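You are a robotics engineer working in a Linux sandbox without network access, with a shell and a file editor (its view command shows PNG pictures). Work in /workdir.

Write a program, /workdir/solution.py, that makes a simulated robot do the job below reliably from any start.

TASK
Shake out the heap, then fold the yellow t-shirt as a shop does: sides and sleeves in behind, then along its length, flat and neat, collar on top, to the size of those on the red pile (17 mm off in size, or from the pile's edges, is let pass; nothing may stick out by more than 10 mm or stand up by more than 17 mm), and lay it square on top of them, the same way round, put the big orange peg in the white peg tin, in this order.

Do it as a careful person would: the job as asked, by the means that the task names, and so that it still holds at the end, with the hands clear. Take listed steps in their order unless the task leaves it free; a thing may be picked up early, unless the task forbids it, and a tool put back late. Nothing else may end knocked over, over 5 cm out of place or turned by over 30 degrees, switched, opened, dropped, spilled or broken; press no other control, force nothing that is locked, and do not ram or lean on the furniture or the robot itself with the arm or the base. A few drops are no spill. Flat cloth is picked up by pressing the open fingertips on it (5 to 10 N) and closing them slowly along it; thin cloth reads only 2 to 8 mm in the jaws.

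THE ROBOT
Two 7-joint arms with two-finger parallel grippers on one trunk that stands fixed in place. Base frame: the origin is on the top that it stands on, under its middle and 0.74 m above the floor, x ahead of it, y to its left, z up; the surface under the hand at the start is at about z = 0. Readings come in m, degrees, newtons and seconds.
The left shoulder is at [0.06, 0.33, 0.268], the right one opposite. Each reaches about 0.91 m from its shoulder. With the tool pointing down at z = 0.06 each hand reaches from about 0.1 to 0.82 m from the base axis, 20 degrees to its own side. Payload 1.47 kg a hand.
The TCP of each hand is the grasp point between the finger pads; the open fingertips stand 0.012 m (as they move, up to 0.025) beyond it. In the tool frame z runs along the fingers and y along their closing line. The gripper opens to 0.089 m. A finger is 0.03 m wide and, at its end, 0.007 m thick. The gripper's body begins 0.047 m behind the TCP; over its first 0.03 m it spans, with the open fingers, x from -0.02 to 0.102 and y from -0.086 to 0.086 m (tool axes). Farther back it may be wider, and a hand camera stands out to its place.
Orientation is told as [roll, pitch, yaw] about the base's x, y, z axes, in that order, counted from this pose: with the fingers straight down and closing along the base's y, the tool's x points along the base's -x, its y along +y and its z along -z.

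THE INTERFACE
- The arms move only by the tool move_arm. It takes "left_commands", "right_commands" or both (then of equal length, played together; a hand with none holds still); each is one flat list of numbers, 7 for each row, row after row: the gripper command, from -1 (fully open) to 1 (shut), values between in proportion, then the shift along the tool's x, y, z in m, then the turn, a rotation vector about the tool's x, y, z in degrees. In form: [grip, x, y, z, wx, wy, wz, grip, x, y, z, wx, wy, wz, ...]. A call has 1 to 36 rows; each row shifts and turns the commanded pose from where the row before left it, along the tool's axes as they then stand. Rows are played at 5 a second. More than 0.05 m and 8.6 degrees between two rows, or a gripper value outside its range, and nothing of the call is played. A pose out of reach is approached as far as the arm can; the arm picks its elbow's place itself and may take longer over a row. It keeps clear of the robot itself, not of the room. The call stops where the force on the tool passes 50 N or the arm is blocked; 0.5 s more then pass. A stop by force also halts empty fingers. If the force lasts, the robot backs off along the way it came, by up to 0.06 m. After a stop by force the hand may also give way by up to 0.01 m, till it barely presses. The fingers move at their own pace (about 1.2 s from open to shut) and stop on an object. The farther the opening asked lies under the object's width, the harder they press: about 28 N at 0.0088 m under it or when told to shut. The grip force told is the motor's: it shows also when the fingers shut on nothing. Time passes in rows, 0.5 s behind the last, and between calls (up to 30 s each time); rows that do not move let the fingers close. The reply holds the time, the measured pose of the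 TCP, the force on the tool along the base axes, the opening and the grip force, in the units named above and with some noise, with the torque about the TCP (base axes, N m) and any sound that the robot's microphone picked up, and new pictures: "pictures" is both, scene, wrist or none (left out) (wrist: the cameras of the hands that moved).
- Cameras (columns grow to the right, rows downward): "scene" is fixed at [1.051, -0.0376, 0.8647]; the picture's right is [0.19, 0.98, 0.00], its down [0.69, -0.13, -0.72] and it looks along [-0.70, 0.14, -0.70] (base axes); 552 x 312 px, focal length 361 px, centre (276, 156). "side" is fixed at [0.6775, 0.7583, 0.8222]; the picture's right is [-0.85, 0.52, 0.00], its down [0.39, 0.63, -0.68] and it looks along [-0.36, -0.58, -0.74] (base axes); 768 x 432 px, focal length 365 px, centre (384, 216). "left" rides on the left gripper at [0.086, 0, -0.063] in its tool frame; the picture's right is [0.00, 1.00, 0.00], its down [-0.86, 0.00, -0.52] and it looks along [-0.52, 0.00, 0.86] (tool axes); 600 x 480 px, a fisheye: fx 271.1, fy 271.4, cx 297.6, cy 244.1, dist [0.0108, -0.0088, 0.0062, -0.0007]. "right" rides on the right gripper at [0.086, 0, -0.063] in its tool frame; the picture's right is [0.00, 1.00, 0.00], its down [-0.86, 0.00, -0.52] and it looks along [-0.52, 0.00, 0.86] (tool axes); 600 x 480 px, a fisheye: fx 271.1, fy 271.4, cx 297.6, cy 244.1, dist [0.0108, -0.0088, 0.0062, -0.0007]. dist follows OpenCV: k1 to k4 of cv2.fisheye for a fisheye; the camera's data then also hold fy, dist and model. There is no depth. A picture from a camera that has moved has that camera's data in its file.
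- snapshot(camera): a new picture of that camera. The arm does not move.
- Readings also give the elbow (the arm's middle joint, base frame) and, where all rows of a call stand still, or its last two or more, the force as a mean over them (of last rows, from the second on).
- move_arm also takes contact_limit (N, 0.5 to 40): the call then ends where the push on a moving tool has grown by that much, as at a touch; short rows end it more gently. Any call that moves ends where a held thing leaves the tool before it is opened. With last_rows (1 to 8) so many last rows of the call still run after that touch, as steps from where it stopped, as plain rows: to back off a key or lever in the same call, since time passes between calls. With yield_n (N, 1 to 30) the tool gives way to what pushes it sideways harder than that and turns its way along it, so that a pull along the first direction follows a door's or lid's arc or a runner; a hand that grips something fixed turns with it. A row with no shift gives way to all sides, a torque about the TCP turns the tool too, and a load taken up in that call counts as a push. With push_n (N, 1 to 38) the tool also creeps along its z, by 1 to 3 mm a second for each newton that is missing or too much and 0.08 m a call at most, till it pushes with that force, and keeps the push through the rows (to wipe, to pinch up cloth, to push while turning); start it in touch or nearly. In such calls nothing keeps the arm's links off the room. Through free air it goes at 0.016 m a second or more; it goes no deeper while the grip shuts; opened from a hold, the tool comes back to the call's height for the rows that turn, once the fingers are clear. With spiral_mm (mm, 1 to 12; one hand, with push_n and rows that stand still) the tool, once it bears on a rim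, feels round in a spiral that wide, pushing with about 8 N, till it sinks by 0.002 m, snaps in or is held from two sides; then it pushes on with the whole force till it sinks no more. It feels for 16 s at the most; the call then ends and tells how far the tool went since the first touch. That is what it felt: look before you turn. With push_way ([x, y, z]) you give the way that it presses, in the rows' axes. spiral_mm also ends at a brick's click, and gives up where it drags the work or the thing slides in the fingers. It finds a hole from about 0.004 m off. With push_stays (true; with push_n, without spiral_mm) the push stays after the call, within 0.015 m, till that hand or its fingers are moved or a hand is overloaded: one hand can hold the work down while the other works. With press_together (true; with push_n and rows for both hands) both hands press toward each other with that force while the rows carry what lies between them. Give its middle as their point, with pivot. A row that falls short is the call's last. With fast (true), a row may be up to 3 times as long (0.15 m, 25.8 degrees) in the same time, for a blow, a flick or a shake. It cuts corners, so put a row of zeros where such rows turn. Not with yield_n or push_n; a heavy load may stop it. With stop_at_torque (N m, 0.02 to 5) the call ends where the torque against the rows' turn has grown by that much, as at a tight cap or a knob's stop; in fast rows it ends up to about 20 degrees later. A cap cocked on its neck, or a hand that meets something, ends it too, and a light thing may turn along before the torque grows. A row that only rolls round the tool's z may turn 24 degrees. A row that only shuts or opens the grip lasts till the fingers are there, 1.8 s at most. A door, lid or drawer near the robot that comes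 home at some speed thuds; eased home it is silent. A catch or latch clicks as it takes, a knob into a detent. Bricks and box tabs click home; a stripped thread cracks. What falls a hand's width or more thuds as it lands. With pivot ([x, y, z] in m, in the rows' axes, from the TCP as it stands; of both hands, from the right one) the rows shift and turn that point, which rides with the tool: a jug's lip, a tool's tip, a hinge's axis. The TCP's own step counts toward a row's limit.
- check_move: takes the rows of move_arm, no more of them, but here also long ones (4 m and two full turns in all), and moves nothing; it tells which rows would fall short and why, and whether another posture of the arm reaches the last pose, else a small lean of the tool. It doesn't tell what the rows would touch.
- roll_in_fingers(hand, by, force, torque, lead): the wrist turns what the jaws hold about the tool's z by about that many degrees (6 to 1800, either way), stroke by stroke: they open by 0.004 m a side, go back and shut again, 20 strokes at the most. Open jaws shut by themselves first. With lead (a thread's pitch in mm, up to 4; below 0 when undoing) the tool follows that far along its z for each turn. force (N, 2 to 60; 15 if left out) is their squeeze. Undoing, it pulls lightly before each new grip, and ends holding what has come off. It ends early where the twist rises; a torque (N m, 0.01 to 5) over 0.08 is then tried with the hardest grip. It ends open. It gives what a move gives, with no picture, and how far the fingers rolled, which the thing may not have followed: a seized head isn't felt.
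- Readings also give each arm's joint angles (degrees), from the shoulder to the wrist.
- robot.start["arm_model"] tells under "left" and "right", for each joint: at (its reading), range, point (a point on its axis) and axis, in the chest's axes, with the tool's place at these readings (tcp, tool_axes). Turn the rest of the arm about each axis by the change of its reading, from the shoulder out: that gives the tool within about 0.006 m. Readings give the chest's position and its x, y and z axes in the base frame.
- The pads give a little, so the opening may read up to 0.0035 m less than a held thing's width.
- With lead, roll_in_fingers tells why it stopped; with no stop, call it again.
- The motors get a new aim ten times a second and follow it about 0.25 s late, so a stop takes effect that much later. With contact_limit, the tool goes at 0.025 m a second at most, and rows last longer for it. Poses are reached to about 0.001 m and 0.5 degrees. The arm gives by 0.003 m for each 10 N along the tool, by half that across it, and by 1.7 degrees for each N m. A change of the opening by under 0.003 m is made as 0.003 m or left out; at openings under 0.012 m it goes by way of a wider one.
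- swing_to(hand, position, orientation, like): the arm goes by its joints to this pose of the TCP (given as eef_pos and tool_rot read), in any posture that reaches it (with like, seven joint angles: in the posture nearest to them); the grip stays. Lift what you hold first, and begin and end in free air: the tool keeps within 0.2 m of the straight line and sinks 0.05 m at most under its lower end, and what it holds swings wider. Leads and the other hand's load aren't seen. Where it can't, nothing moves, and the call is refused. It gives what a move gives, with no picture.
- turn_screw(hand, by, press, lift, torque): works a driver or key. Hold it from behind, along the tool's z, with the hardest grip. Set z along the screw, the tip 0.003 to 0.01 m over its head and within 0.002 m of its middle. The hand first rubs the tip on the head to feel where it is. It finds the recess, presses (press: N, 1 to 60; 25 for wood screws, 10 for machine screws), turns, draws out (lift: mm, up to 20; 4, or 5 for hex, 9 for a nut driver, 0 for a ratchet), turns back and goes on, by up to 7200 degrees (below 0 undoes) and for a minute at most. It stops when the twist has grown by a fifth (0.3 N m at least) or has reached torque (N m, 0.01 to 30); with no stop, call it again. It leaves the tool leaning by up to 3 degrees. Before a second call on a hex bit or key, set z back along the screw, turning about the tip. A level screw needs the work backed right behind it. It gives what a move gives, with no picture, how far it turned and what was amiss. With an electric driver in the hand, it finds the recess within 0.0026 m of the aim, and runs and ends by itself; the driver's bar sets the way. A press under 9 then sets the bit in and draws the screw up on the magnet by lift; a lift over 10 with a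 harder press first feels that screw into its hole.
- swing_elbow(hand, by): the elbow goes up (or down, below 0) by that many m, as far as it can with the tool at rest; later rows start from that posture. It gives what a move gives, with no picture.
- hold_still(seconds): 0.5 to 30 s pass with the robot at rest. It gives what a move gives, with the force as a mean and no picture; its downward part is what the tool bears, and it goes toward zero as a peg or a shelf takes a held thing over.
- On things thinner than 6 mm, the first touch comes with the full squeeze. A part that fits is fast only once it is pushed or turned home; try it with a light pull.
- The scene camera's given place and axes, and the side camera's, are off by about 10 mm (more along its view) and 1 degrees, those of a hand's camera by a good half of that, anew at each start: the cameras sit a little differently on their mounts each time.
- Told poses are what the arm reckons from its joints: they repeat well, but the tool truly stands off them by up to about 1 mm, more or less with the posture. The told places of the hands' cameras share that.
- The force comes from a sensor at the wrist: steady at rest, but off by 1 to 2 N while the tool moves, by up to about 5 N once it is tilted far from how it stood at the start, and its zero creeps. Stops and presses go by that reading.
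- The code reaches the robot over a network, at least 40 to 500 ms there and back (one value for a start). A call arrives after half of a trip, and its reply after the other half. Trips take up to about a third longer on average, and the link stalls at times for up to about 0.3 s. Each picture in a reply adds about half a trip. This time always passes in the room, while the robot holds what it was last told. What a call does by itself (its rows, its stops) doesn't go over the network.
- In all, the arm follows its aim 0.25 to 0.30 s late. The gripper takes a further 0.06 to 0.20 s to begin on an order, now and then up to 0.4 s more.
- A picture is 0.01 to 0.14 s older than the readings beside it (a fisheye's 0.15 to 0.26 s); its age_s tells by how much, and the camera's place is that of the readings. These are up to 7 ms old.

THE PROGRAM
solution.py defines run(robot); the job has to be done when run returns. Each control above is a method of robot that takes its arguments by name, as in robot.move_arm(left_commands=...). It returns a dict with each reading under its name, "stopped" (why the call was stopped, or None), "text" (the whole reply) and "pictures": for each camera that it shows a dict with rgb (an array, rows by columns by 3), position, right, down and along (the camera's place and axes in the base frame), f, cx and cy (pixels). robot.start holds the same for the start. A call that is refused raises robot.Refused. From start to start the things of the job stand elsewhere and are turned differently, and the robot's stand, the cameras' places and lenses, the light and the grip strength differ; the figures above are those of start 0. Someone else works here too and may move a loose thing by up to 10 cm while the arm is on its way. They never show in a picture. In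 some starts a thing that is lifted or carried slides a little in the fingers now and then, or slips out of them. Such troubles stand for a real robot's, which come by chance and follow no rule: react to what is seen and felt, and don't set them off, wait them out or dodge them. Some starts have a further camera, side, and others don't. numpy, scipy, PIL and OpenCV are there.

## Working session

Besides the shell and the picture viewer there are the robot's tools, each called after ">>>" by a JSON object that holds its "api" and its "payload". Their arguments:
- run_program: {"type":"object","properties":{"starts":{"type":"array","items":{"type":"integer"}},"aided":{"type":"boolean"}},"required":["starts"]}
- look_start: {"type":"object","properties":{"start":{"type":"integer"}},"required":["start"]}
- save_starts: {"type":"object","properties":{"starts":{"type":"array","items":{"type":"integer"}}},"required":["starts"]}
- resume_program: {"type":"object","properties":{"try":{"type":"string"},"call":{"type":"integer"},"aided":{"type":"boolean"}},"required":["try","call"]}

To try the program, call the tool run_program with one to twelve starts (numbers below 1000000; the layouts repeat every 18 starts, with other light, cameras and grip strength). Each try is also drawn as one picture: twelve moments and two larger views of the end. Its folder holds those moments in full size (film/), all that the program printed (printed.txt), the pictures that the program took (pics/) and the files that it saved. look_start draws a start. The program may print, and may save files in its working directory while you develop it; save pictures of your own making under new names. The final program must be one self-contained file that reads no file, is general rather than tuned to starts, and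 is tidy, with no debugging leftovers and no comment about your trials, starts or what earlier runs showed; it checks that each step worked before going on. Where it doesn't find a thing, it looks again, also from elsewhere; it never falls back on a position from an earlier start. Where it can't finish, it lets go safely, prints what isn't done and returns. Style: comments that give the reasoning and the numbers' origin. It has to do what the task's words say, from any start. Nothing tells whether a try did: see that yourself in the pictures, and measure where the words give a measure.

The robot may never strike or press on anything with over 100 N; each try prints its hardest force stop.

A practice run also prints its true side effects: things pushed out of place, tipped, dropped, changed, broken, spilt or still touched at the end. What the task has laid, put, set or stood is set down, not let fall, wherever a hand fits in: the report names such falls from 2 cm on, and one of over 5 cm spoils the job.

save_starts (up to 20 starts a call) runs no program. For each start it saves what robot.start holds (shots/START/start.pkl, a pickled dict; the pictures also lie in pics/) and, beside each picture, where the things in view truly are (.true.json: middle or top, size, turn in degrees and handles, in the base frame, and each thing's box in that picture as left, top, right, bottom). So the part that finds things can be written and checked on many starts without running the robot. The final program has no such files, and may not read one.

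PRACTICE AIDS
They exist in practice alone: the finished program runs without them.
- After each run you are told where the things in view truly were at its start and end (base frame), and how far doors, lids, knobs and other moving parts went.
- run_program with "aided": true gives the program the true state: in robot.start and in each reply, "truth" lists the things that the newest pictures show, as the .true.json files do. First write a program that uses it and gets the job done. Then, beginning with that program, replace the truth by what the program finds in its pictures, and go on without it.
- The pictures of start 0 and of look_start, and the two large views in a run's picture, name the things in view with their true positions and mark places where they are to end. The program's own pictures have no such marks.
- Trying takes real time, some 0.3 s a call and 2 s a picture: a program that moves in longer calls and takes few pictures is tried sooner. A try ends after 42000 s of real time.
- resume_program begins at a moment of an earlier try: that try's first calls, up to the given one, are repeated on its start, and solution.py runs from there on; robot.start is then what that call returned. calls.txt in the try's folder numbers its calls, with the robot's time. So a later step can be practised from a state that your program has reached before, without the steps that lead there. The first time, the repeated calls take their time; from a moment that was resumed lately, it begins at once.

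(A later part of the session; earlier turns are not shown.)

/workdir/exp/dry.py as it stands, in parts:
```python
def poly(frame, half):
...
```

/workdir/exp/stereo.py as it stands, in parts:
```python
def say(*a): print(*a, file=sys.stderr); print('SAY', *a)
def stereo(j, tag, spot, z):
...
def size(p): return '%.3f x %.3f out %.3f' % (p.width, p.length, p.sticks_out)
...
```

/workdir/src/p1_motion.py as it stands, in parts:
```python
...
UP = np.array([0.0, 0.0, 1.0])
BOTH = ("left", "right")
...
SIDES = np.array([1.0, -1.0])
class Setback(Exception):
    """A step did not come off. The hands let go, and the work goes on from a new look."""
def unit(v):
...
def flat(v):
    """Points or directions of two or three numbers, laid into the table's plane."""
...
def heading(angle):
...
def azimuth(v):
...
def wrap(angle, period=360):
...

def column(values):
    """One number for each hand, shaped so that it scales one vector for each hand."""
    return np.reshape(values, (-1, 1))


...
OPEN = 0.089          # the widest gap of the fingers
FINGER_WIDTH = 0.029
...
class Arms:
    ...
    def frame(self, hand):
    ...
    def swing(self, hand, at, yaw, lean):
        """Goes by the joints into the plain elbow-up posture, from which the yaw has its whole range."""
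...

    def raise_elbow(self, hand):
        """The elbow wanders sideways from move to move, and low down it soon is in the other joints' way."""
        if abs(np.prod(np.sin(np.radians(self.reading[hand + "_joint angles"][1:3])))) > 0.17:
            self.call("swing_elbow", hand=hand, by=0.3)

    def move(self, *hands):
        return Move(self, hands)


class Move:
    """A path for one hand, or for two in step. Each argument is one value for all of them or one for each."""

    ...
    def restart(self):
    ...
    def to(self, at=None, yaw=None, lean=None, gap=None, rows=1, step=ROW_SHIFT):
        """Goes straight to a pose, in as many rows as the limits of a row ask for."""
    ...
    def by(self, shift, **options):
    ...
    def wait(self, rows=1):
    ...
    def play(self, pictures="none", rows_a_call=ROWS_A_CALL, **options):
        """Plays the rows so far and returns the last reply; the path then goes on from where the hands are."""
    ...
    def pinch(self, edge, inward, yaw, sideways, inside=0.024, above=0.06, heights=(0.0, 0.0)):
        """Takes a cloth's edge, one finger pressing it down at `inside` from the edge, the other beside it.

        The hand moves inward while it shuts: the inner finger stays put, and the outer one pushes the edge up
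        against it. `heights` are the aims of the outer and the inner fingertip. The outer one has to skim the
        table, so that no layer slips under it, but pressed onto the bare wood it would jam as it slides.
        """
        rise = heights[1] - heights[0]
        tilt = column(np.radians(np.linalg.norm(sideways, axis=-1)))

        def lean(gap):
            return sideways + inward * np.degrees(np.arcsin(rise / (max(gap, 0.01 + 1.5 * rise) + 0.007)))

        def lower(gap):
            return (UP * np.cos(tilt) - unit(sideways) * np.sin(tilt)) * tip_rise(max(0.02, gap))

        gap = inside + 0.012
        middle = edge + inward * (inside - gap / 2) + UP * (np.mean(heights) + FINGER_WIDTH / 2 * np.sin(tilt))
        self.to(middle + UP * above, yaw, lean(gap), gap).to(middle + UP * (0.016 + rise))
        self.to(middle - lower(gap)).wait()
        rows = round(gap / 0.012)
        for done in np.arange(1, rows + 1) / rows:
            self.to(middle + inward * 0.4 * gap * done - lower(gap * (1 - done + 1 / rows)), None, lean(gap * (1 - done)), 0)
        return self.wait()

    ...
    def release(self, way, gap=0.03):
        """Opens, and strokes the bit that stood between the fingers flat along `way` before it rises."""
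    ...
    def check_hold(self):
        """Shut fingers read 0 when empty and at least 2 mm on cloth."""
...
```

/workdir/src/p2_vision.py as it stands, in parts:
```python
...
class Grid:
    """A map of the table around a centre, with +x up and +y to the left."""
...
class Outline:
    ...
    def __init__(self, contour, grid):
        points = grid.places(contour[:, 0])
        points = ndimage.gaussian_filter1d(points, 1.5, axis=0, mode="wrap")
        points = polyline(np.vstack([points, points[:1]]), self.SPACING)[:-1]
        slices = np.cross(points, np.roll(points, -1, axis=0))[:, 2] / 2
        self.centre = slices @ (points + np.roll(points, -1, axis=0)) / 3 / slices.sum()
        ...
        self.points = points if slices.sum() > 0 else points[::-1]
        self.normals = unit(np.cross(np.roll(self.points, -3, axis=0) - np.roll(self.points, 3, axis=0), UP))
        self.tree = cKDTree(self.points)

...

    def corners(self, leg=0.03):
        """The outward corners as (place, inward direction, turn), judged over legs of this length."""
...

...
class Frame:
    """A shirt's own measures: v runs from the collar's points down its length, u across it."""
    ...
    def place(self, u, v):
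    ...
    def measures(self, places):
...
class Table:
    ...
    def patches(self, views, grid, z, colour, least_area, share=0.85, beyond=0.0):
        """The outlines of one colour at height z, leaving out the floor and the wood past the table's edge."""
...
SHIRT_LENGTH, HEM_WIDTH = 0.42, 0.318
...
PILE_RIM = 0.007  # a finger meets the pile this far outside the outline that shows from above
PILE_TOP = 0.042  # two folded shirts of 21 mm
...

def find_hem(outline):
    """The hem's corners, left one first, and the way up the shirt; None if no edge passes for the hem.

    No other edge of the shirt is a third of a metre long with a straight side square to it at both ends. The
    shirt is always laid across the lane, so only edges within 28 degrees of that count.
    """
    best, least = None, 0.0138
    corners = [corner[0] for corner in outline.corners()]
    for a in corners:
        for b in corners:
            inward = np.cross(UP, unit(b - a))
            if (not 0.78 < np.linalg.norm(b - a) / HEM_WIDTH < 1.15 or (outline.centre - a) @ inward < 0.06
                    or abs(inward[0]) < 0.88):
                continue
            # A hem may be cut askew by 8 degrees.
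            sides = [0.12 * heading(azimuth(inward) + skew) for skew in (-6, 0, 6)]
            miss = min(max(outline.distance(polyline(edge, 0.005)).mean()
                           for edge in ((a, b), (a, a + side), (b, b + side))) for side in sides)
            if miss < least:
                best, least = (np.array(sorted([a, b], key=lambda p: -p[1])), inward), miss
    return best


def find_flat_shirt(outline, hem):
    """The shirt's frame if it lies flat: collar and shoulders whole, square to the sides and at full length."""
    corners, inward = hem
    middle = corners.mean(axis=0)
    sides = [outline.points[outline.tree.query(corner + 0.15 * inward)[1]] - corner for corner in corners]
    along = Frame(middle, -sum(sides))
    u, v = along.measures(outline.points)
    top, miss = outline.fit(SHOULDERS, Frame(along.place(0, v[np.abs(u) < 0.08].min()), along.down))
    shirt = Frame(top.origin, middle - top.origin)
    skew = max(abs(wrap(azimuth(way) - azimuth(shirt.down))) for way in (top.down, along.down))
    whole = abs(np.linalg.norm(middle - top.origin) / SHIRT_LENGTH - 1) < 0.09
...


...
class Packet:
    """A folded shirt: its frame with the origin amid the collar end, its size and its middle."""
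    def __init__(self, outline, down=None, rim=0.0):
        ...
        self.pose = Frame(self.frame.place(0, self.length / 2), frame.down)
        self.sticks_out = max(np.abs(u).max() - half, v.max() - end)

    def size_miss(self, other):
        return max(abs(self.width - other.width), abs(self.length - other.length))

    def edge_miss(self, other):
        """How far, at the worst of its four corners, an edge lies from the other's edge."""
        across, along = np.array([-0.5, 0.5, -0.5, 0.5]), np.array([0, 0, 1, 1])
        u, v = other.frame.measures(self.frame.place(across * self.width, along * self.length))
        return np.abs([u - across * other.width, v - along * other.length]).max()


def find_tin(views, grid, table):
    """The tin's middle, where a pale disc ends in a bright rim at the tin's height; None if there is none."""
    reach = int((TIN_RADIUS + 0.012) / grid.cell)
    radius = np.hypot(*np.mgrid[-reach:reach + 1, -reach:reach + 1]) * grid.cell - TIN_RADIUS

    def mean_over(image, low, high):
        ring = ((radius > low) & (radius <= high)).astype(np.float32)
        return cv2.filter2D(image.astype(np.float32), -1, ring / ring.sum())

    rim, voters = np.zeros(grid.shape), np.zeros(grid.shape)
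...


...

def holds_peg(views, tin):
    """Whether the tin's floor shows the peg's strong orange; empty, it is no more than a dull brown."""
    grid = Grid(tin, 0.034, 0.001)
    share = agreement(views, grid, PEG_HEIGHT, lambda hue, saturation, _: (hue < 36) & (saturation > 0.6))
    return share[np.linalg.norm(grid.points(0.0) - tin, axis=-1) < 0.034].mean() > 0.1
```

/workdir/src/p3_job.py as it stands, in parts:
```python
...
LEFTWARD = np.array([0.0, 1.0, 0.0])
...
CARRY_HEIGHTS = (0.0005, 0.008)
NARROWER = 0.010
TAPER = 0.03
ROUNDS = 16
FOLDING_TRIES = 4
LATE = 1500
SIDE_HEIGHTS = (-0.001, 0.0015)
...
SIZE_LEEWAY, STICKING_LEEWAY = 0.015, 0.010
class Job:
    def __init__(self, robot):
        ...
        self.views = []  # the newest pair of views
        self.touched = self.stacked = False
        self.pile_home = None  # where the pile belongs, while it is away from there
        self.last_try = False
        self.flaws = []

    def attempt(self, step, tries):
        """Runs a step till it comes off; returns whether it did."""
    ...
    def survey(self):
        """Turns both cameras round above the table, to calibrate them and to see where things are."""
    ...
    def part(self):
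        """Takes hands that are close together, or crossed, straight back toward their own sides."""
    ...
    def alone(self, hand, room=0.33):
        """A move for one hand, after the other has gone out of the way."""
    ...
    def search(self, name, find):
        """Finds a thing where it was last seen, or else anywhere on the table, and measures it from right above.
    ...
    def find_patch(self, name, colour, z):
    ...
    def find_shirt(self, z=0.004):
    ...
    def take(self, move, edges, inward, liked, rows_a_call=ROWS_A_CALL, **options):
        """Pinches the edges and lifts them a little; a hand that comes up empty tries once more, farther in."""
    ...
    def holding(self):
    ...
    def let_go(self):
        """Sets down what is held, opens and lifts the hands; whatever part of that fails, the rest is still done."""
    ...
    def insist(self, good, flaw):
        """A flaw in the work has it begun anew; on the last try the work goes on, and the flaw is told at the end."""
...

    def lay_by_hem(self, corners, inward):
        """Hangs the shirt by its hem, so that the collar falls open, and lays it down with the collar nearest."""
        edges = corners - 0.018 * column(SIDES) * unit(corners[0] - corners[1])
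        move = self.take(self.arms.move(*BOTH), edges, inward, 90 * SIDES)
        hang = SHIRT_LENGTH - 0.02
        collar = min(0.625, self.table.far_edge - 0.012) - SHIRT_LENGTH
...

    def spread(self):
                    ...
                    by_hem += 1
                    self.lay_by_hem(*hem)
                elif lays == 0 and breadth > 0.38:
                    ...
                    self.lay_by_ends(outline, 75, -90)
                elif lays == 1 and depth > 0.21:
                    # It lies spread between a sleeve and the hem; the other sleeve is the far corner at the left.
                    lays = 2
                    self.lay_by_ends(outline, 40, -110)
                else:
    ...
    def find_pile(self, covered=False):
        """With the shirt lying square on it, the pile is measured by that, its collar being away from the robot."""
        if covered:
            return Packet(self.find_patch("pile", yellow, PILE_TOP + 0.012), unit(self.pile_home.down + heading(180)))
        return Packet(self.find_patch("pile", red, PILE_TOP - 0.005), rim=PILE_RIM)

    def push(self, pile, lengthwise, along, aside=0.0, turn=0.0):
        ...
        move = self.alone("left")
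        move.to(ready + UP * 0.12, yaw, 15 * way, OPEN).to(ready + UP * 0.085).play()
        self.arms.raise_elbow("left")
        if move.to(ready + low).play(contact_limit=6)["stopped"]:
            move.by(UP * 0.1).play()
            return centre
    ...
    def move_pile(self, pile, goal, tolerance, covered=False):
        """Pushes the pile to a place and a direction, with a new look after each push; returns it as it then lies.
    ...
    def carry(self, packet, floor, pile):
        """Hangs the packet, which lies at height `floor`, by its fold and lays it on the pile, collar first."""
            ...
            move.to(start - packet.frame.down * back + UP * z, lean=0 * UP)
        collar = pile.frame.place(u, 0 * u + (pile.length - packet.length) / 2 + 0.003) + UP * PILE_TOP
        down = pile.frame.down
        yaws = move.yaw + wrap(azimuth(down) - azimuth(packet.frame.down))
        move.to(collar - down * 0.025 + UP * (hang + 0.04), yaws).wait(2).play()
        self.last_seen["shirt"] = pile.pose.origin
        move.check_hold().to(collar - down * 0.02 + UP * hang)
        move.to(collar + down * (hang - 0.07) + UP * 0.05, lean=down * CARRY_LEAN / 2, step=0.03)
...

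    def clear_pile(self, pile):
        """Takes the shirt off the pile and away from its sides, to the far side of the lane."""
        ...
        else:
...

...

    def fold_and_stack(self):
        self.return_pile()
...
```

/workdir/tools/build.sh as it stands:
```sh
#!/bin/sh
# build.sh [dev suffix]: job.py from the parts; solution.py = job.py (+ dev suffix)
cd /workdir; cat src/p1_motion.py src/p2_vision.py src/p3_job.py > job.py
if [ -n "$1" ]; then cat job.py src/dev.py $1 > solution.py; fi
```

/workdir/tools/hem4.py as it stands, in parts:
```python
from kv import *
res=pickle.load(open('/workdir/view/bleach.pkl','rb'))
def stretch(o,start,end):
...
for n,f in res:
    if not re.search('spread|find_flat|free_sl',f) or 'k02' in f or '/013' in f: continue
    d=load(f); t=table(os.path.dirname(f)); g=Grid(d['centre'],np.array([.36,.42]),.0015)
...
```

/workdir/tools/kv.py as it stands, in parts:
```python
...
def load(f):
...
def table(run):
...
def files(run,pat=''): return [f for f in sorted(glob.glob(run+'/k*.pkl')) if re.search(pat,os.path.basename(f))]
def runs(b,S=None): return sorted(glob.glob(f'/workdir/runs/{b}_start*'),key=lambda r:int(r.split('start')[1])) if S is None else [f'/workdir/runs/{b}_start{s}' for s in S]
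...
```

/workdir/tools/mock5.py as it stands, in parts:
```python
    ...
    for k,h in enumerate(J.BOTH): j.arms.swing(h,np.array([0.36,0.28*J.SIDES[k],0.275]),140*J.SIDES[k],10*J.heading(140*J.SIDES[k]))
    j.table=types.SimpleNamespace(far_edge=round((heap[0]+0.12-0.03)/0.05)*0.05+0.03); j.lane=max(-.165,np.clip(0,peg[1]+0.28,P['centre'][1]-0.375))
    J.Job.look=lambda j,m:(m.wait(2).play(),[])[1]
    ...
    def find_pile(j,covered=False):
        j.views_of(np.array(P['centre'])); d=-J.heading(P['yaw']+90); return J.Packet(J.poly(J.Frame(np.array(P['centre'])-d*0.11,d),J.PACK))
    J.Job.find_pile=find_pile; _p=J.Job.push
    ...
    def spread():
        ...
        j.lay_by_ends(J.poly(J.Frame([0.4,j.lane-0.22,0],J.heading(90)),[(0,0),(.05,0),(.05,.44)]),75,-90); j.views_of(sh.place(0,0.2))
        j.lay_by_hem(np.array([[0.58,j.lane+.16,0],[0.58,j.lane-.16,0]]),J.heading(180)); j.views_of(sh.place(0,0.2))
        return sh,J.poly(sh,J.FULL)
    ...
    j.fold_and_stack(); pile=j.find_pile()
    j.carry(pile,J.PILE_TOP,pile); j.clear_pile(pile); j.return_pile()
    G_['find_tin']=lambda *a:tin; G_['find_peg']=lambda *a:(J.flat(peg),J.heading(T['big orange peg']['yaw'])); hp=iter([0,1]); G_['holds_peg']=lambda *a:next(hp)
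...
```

View /workdir/view/a.png

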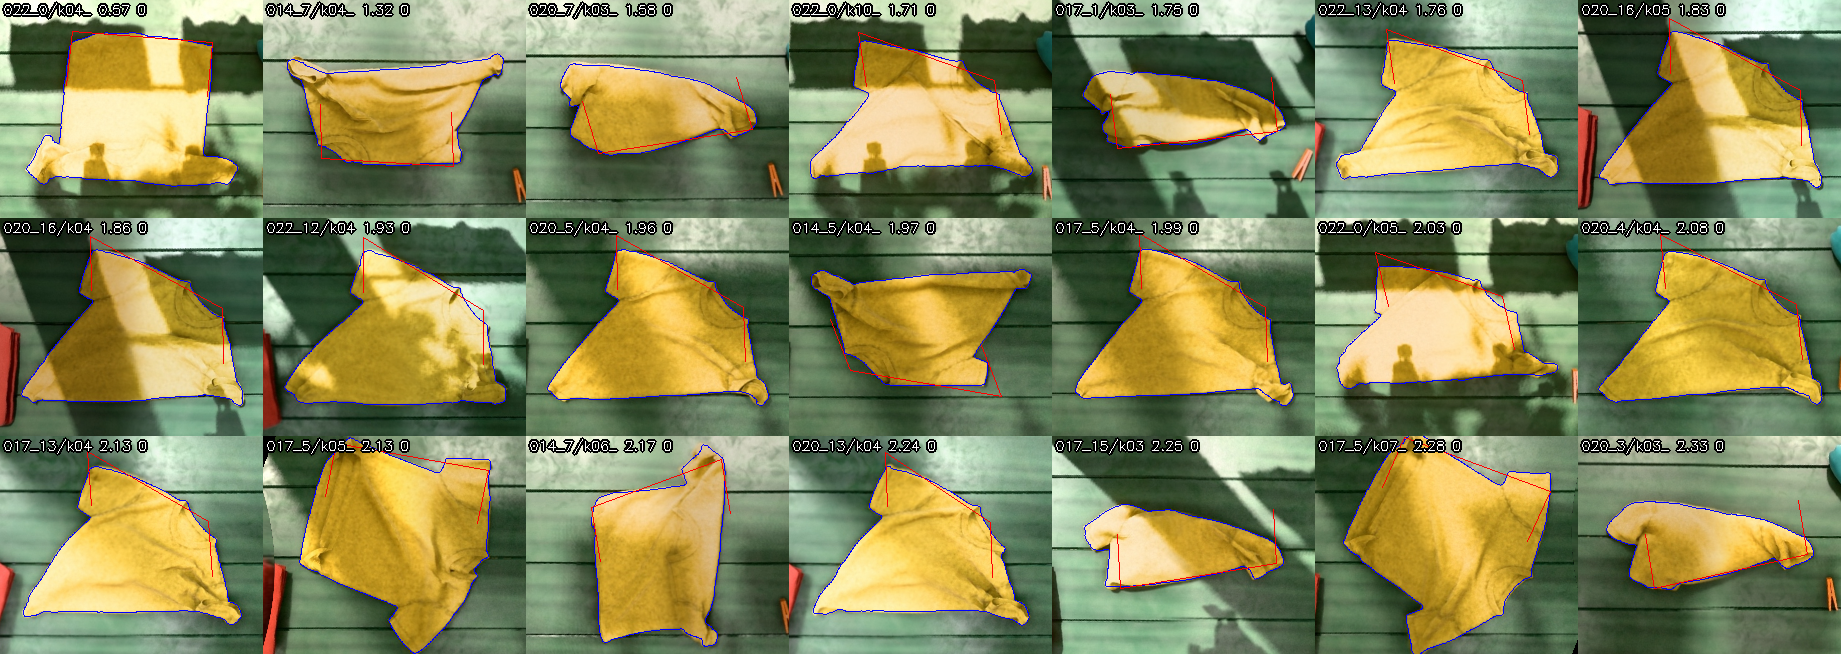

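```bash
cd /workdir && mkdir -p old/src_022 && cp src/*.py old/src_022/ && python3 - <<'EOF'
def sub(s,a,b,n=1):
    assert s.count(a)>=1,a
    return s.replace(a,b) if n==0 else s.replace(a,b,n)
def cut(s,a,b,new):
    i=s.index(a); j=s.index(b,i); return s[:i]+new+s[j:]
p='src/p1_motion.py'; s=open(p).read()
s=cut(s,'    def raise_elbow(','    def move(self','''    def raise_elbow(self, hand):
        """The upper arm's roll wanders from move to move, till the shoulder locks or the elbows meet.

        This takes it back, and needs free air round the hand. If the robot refuses, the arm stays as it is.
        """
        if abs(self.reading[hand + "_joint angles"][2]) > 20:
            pose = self.pose(hand)
            with contextlib.suppress(Setback):
                self.swing(hand, pose[:3], pose[3], flat(pose[4:6]))

''')
s=sub(s,"        self.to(middle - lower(gap)).wait()\n","        self.to(middle - lower(gap), rows=2).wait()\n")
open(p,'w').write(s)

p='src/p2_vision.py'; s=open(p).read()
s=sub(s,'''    def corners(self, leg=0.03):''','''    def nearest(self, places):
        return self.points[self.tree.query(places)[1]]

    def stretch(self, start, end):
        """The straight line along the points from one index to another, and how far they lie off it on average."""
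        points = np.roll(self.points, -start, axis=0)[:(end - start) % len(self.points)]
        line = Frame(points.mean(axis=0), points[len(points) // 2:].mean(axis=0) - points.mean(axis=0))
        return line, np.abs(line.measures(points)[0]).mean()

    def corners(self, leg=0.03):''')
s=sub(s,"        self.normals = unit(","        self.normals = unit(")
s=cut(s,'def find_hem(','def find_flat_shirt(','''def find_hem(outline):
    """The hem's corners, left one first, and the way up the shirt; None if no edge passes for the hem.

    No other edge of the shirt is a third of a metre long with a straight side square to it at both ends. The
    sides are judged over 0.12 m, and the 24 mm next to a corner are left out, as it may be tucked under.
    """
    corners = [outline.tree.query(corner[0])[1] for corner in outline.corners()]
    skip, side = round(0.024 / outline.SPACING), round(0.12 / outline.SPACING)
    for a, b in itertools.permutations(corners, 2):
        if not 0.75 < (b - a) % len(outline.points) * outline.SPACING / HEM_WIDTH < 1.25:
            continue
        (first, hem, second), misses = zip(*(outline.stretch(*ends) for ends in (
            (a - side, a - skip), (a + skip, b - skip), (b + skip, b + side))))
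        inward = unit(second.down - first.down)
        # The shirt is always laid across the lane, so only a hem within 28 degrees of that counts.
        if (max(misses) > 0.006 or angle_between(-first.down, second.down) > 20
                or angle_between(hem.across, inward) > 16 or abs(inward[0]) < 0.88):
            continue
        ends = [line.place(0, -hem.measures(line.origin)[0] / (line.down @ hem.across)) for line in (first, second)]
        if 0.85 < np.linalg.norm(ends[0] - ends[1]) / HEM_WIDTH < 1.12:
            return np.array(sorted(ends, key=lambda end: -end[1])), inward
    return None


''')
s=sub(s,"""    sides = [outline.points[outline.tree.query(corner + 0.15 * inward)[1]] - corner for corner in corners]
    along = Frame(middle, -sum(sides))
""","""    along = Frame(middle, np.sum(corners - outline.nearest(corners + 0.15 * inward), axis=0))
""")
s=sub(s,"max(abs(wrap(azimuth(way) - azimuth(shirt.down))) for way","max(angle_between(way, shirt.down) for way")
s=cut(s,"        self.sticks_out = max(","def find_tin(",'''        self.sticks_out = max(np.abs(u).max() - half, v.max() - end)
        # The outline shows about 2 mm more than the cloth's extremes, which are thin.
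        self.extent = np.array([np.ptp(u), np.ptp(v)]) - 0.002

    def size_miss(self, other):
        return np.abs(np.array([(self.width, self.length), self.extent]) - (other.width, other.length)).max()

    def beyond(self, places):
        """How far these places lie outside its rectangle."""
        u, v = self.pose.measures(places)
        return np.maximum(np.abs(u) - self.width / 2, np.abs(v) - self.length / 2)

    def edge_miss(self, other):
        """How far at worst its edges lie from the other's: at one of its four corners, or anywhere outward."""
        across, along = np.array([-0.5, 0.5, -0.5, 0.5]), np.array([0, 0, 1, 1])
        u, v = other.frame.measures(self.frame.place(across * self.width, along * self.length))
        return max(np.abs([u - across * other.width, v - along * other.length]).max(),
                   other.beyond(self.outline.points).max())


''')
s=s.replace("\n\n\n\ndef holds_peg","\n\n\ndef holds_peg")
open(p,'w').write(s)

p='src/p1_motion.py'; s=open(p).read()
s=sub(s,'def column(','''def angle_between(a, b):
    return abs(wrap(azimuth(a) - azimuth(b)))


def column(''')
open(p,'w').write(s)

p='src/p3_job.py'; s=open(p).read()
s=sub(s,"NARROWER = 0.010\nTAPER = 0.03","NARROWER = 0.016\nTAPER = 0.015")
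s=sub(s,"        self.pile_home = None  # where","        self.pile = None  # as last measured\n        self.pile_home = None  # where")
s=sub(s,"def lay_by_hem(self, corners, inward):","def lay_by_hem(self, outline, corners, inward):")
s=sub(s,"""        edges = corners - 0.018 * column(SIDES) * unit(corners[0] - corners[1])
        move = self.take(self.arms.move(*BOTH), edges, inward, 90 * SIDES)
""","""        edges = outline.nearest(corners - 0.021 * column(SIDES) * unit(corners[0] - corners[1]))
        move = self.take(self.arms.move(*BOTH), edges, inward, 90 * SIDES, inside=0.026)
""")
s=sub(s,"self.lay_by_hem(*hem)","self.lay_by_hem(outline, *hem)")
s=sub(s,"""                elif lays == 1 and depth > 0.21:""","""                elif lays in (1, 2) and depth > 0.17:""")
s=sub(s,"""                    lays = 2
""","""                    lays += 1
""")
s=sub(s,"""            return Packet(self.find_patch("pile", yellow, PILE_TOP + 0.012), unit(self.pile_home.down + heading(180)))
        return Packet(self.find_patch("pile", red, PILE_TOP - 0.005), rim=PILE_RIM)
""","""            return Packet(self.find_patch("pile", yellow, PILE_TOP + 0.012), self.pile_home.down + heading(180))
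        self.pile = Packet(self.find_patch("pile", red, PILE_TOP - 0.005), rim=PILE_RIM)
        return self.pile
""".replace("self.pile_home.down + heading(180)","unit(self.pile_home.down + heading(180))"))
s=sub(s,"""        move.to(ready + UP * 0.12, yaw, 15 * way, OPEN).to(ready + UP * 0.085).play()
        self.arms.raise_elbow("left")
        if move.to(ready + low).play(contact_limit=6)["stopped"]:
""","""        move.to(ready + UP * 0.17, yaw, 15 * way, OPEN).play()
        self.arms.raise_elbow("left")
        move.restart()
        move.to(ready + UP * 0.085).play()
        if move.to(ready + low).play(contact_limit=6)["stopped"]:
""")
s=sub(s,"""        collar = pile.frame.place(u, 0 * u + (pile.length - packet.length) / 2 + 0.003) + UP * PILE_TOP
        down = pile.frame.down
""","""        collar = pile.frame.place(u, 0 * u + (pile.length - packet.length) / 2 + 0.001) + UP * PILE_TOP
        # The side that was folded first, at the left, rolls out 6 mm farther than the other as it hangs.
        down, offset = pile.frame.down, 0.003 * pile.frame.across
""")
s=sub(s,"move.to(collar - down * 0.025 + UP * (hang + 0.04), yaws)","move.to(collar + offset - down * 0.025 + UP * (hang + 0.04), yaws)")
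s=sub(s,"move.check_hold().to(collar - down * 0.02 + UP * hang)","move.check_hold().to(collar + offset - down * 0.02 + UP * hang)")
s=cut(s,"    def clear_pile(","    def fold_and_stack(",'''    def square_up(self, packet, pile):
        """Brings the fingers in from both sides to the pile's edges, where the shirt hangs over them most."""
        outward = -column(SIDES) * pile.frame.across
        u, v = pile.frame.measures(packet.outline.points)
        at = [np.clip(v[np.argmax(-side * u)], 0.05, pile.length - 0.05) for side in SIDES]
        flush = pile.frame.place(0, np.array(at)) + outward * (pile.width + FINGER_WIDTH) / 2 + UP * (PILE_TOP - 0.003)
        self.part()
        move = self.arms.move(*BOTH).to(flush + 0.035 * outward + UP * 0.15, azimuth(outward), 0 * UP, SQUARE_GAP)
        move.by(UP * -0.15).to(flush + 0.001 * outward, step=0.009).wait().by(0.02 * outward).by(UP * 0.1).play()
        return Packet(self.find_shirt(PILE_TOP + 0.012), pile.frame.down)

    def flaw_of(self, packet, pile):
        """What is amiss with the shirt on the pile, by the newest views. Red would show if the pile had slid."""
        grid = Grid(pile.pose.origin, 0.25, 0.0015)
        shown = [packet.beyond(part.points).max() for part in self.table.patches(self.views, grid, PILE_TOP, red, 0.0005)]
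        if packet.size_miss(pile) > SIZE_LEEWAY:
            return "the shirt is not the size of those on the pile"
        if packet.sticks_out > STICKING_LEEWAY:
            return "a part of the shirt sticks out"
        if max([packet.edge_miss(pile)] + shown) > SIZE_LEEWAY:
            return "the shirt does not lie square on the pile"
        return None

    def stack(self, packet):
        """Lays the packet on the pile, which is first fetched to where both hands reach it."""
        pile = self.find_pile()
        self.pile_home = pile.pose
        beside = Frame([min(0.36, self.table.far_edge - 0.25), packet.pose.origin[1] + 0.225], heading(180))
        pile = self.move_pile(pile, beside, 0.025)
        packet = self.carry(Packet(self.find_shirt(0.012), packet.frame.down), 0, pile)
        packet = self.mend(packet, pile)
        flaw = self.flaw_of(packet, pile)
        self.insist(not flaw, flaw)
        self.stacked = True

    def mend(self, packet, pile):
        if 0.012 < np.linalg.norm(packet.pose.origin - pile.pose.origin) < 0.04:
            packet = self.carry(packet, PILE_TOP, pile)
        if 0.008 < pile.beyond(packet.outline.points).max() < 0.028:
            packet = self.square_up(packet, pile)
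        return packet

    def clear_pile(self):
        """If the shirt lies on the pile or close by it, picks it up and lays it at the far side of the lane."""
        for aside in (0.0, 0.04, -0.04, 0.0):
            outline = self.find_shirt(PILE_TOP / 2)
            if self.pile.beyond(outline.points).min() > 0.06:
                return
            # Its height is not known, so the fingers feel for it, and shut while they press.
            spot = outline.centre + aside * heading(0)
            move = self.alone("left", 0.45)
            move.to(spot + UP * 0.16, 45, 0 * UP, 0.04).to(spot + UP * 0.09).play()
            move.to(spot).play(contact_limit=6)
            move.to(gap=0).wait().by(UP * 0.1).play()
            if self.holding():
                self.last_seen["shirt"] = np.array([0.45, self.lane - 0.08, 0])
                move.by(UP * 0.2).to([0.42, self.lane - 0.05, 0.5]).wait(2).to([0.47, self.lane - 0.15, 0.04])
                move.release(-LEFTWARD).play(rows_a_call=6)
        raise Setback("the shirt does not come off the pile")

    def return_pile(self):
        """Pushes the pile back to where it stood, if it has been fetched."""
        if self.pile_home:
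            if not self.stacked:
                self.clear_pile()
            pile = self.move_pile(self.find_pile(self.stacked), self.pile_home, 0.02, self.stacked)
            if np.linalg.norm(pile.pose.origin - self.pile_home.origin) > 0.04:
                raise Setback("the pile is not back in its place")
            self.pile_home = None

''')
s=sub(s,"ROUNDS = 16\n","ROUNDS = 16\nSQUARE_GAP = 0.035\n")
open(p,'w').write(s)
EOF
sh tools/build.sh; cd tools; cat > chk.py <<'EOF'
from kv import *
import importlib.util
old={}; exec(open('/workdir/old/src_022/p1_motion.py').read()+open('/workdir/old/src_022/p2_vision.py').read(),old)
res=pickle.load(open('/workdir/view/bleach.pkl','rb')); D=[]
for n,f in res:
    if not re.search('spread|find_flat|free_sl',f) or 'k02' in f or '/013' in f: continue
    d=load(f); t=table(os.path.dirname(f)); g=Grid(d['centre'],np.array([.36,.42]),.0015)
    o=t.patches(d['V'],g,d['z'],yellow,.008,beyond=-.004)[0]
    h0,h1=old['find_hem'](o),find_hem(o); s0=h0 and old['find_flat_shirt'](o,h0); s1=h1 and find_flat_shirt(o,h1)
    if bool(h0)!=bool(h1) or bool(s0)!=bool(s1): print(f,bool(h0),bool(h1),bool(s0),bool(s1))
    if s0 and s1: D.append([np.linalg.norm(s0.origin-s1.origin)*1e3,angle_between(s0.down,s1.down),np.linalg.norm(h1[0][0]-h1[0][1])*1e3,np.linalg.norm(h1[0].mean(0)-s1.origin)*1e3])
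print(np.percentile(D,[0,50,90,100],axis=0))
for r in runs('022'):
    for f in files(r,'_carry'):
        d=load(f); t=table(r); g=Grid(d['centre'],np.array([.36,.42]),.0015)
        p=Packet(t.patches(d['V'],g,d['z'],yellow,.008,beyond=-.004)[0],heading(180))
        print(r[-7:],p.width,p.length,p.extent,[round(p.beyond(x.points).max(),3) for x in t.patches(d['V'],g,PILE_TOP,red,.0005)])
EOF
python3 chk.py
```

```text
/workdir/runs/022_start0/k04_spread.pkl False True False False
[[  0.      0.014 286.396 383.343]
 [  0.      0.226 320.827 432.039]
 [  0.04    0.688 326.73  438.306]
 [  0.19    1.017 332.625 447.539]]
_start1 0.1861411994534446 0.23150115660768145 [0.193 0.231] []
_start3 0.18600449153395737 0.2341498963915838 [0.189 0.235] []
_start6 0.20052167078607414 0.22783151339264981 [0.211 0.227] []
_start8 0.1878586869119087 0.23784359807972708 [0.197 0.237] []
start10 0.1917448649005169 0.23690831600867257 [0.198 0.241] []
start12 0.18621764571849805 0.2293904919979674 [0.189 0.229] []
start13 0.19353223735744848 0.23158123601596264 [0.199 0.231] []
start14 0.19378118714754716 0.22968637214662613 [0.202 0.229] []
start15 0.19429628642778984 0.2298956325175874 [0.2   0.232] []
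```

```bash
cd /workdir && python3 - <<'EOF'
p='src/p3_job.py'; s=open(p).read()
def sub(s,a,b):
    assert s.count(a)==1,a
    return s.replace(a,b)
s=sub(s,"        self.pile_home = None  # where the pile belongs, while it is away from there\n","        self.pile_home = None  # where it belongs\n")
s=sub(s,"self.touched = self.stacked = False","self.touched = self.fetched = self.stacked = False")
s=sub(s,"        self.pile_home = pile.pose\n","        self.pile_home, self.fetched = self.pile_home or pile.pose, True\n")
s=sub(s,"        if self.pile_home:\n","        if self.fetched:\n")
s=sub(s,"""place")
            self.pile_home = None
""","""place")
            self.fetched = False
""")
open(p,'w').write(s)
p='tools/mock5.py'; s=open(p).read()
s=s.replace("j.lay_by_hem(np.array","j.lay_by_hem(J.poly(J.Frame([0.58-.42,j.lane,0],J.heading(0)),J.FULL),np.array")
s=s.replace("return J.Packet(J.poly(J.Frame(np.array(P['centre'])-d*0.11,d),J.PACK))","j.pile=J.Packet(J.poly(J.Frame(np.array(P['centre'])-d*0.11,d),J.PACK)); return j.pile")
s=s.replace("j.carry(pile,J.PILE_TOP,pile); j.clear_pile(pile); j.return_pile()","j.carry(pile,J.PILE_TOP,pile); j.square_up(pile,pile); j.stacked=False; j.return_pile()")
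s=s.replace("(far_edge=round(","(patches=lambda *a:[],far_edge=round(")
open(p,'w').write(s)
EOF
cat exp/stereo.py > exp/e023.py; cat >> exp/e023.py <<'EOF'
SCENE = {'square_up', 'clear_pile'}
ROUNDS = 12
def report(j, tag, p, pile):
    u, v = pile.pose.measures(p.outline.points)
    say(tag, size(p), 'ext %.3f' % p.extent[0], 'over', np.round(1e3 * np.array([-u.min() - pile.width / 2, u.max() - pile.width / 2, -v.min() - pile.length / 2, v.max() - pile.length / 2])), 'top', _TRUTH.get('Y', {}).get('top_z'), j.flaw_of(p, pile) or '')
h_carry = None
Job.carry = Job.carry.__closure__[0].cell_contents
def mend(j, p, pile):
    report(j, 'laid', p, pile); stereo(j, 'stack', p.pose.origin, 0.06)
    if ROUND[0] == 0 and START % 2:
        p = j.carry(p, PILE_TOP, pile); report(j, 'relaid', p, pile); stereo(j, 'relaid', p.pose.origin, 0.06)
    if pile.beyond(p.outline.points).max() < 0.03:
        p = j.square_up(p, pile); report(j, 'squared', p, pile); stereo(j, 'squared', p.pose.origin, 0.06)
    return p
Job.mend = mend; ROUND = [0]
def main(robot):
    global NARROWER, TAPER, SQUARE_GAP, CARRY_PINCH
    j = Job(robot); j.survey(); j.last_try = True
    for k in range(2):
        ROUND[0] = k; j.stacked = False
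        NARROWER, TAPER = ((0.016, 0.015), (0.018, 0.0))[k] if START % 4 < 2 else ((0.016, 0.015), (0.012, 0.02))[k]
        CARRY_PINCH = (0.075, 0.028) if START % 3 == k else (0.064, 0.028)
        SQUARE_GAP = 0.02 if START % 3 == 2 else 0.045
        j.attempt(j.fold_and_stack, 1)
        if j.arms.reading['clock'] > 520: break
    j.attempt(j.return_pile, 3); j.attempt(j.put_peg_away, 4); j.let_go()
EOF
sh tools/build.sh exp/e023.py && python3 -c "import solution; print(solution.Job.carry)" && python3 tools/mock5.py 0 12 10 17 6 2>&1 | grep -v "stance\|push"
```

```text
<function Job.carry at 0x7fead9f439c0>
== 0 lane 0.00
   clock 394 calls 157
== 12 lane -0.17
   clock 383 calls 153
== 10 lane 0.10
   clock 385 calls 151
== 17 lane 0.15
   clock 360 calls 141
== 6 lane 0.12
   clock 364 calls 143
```

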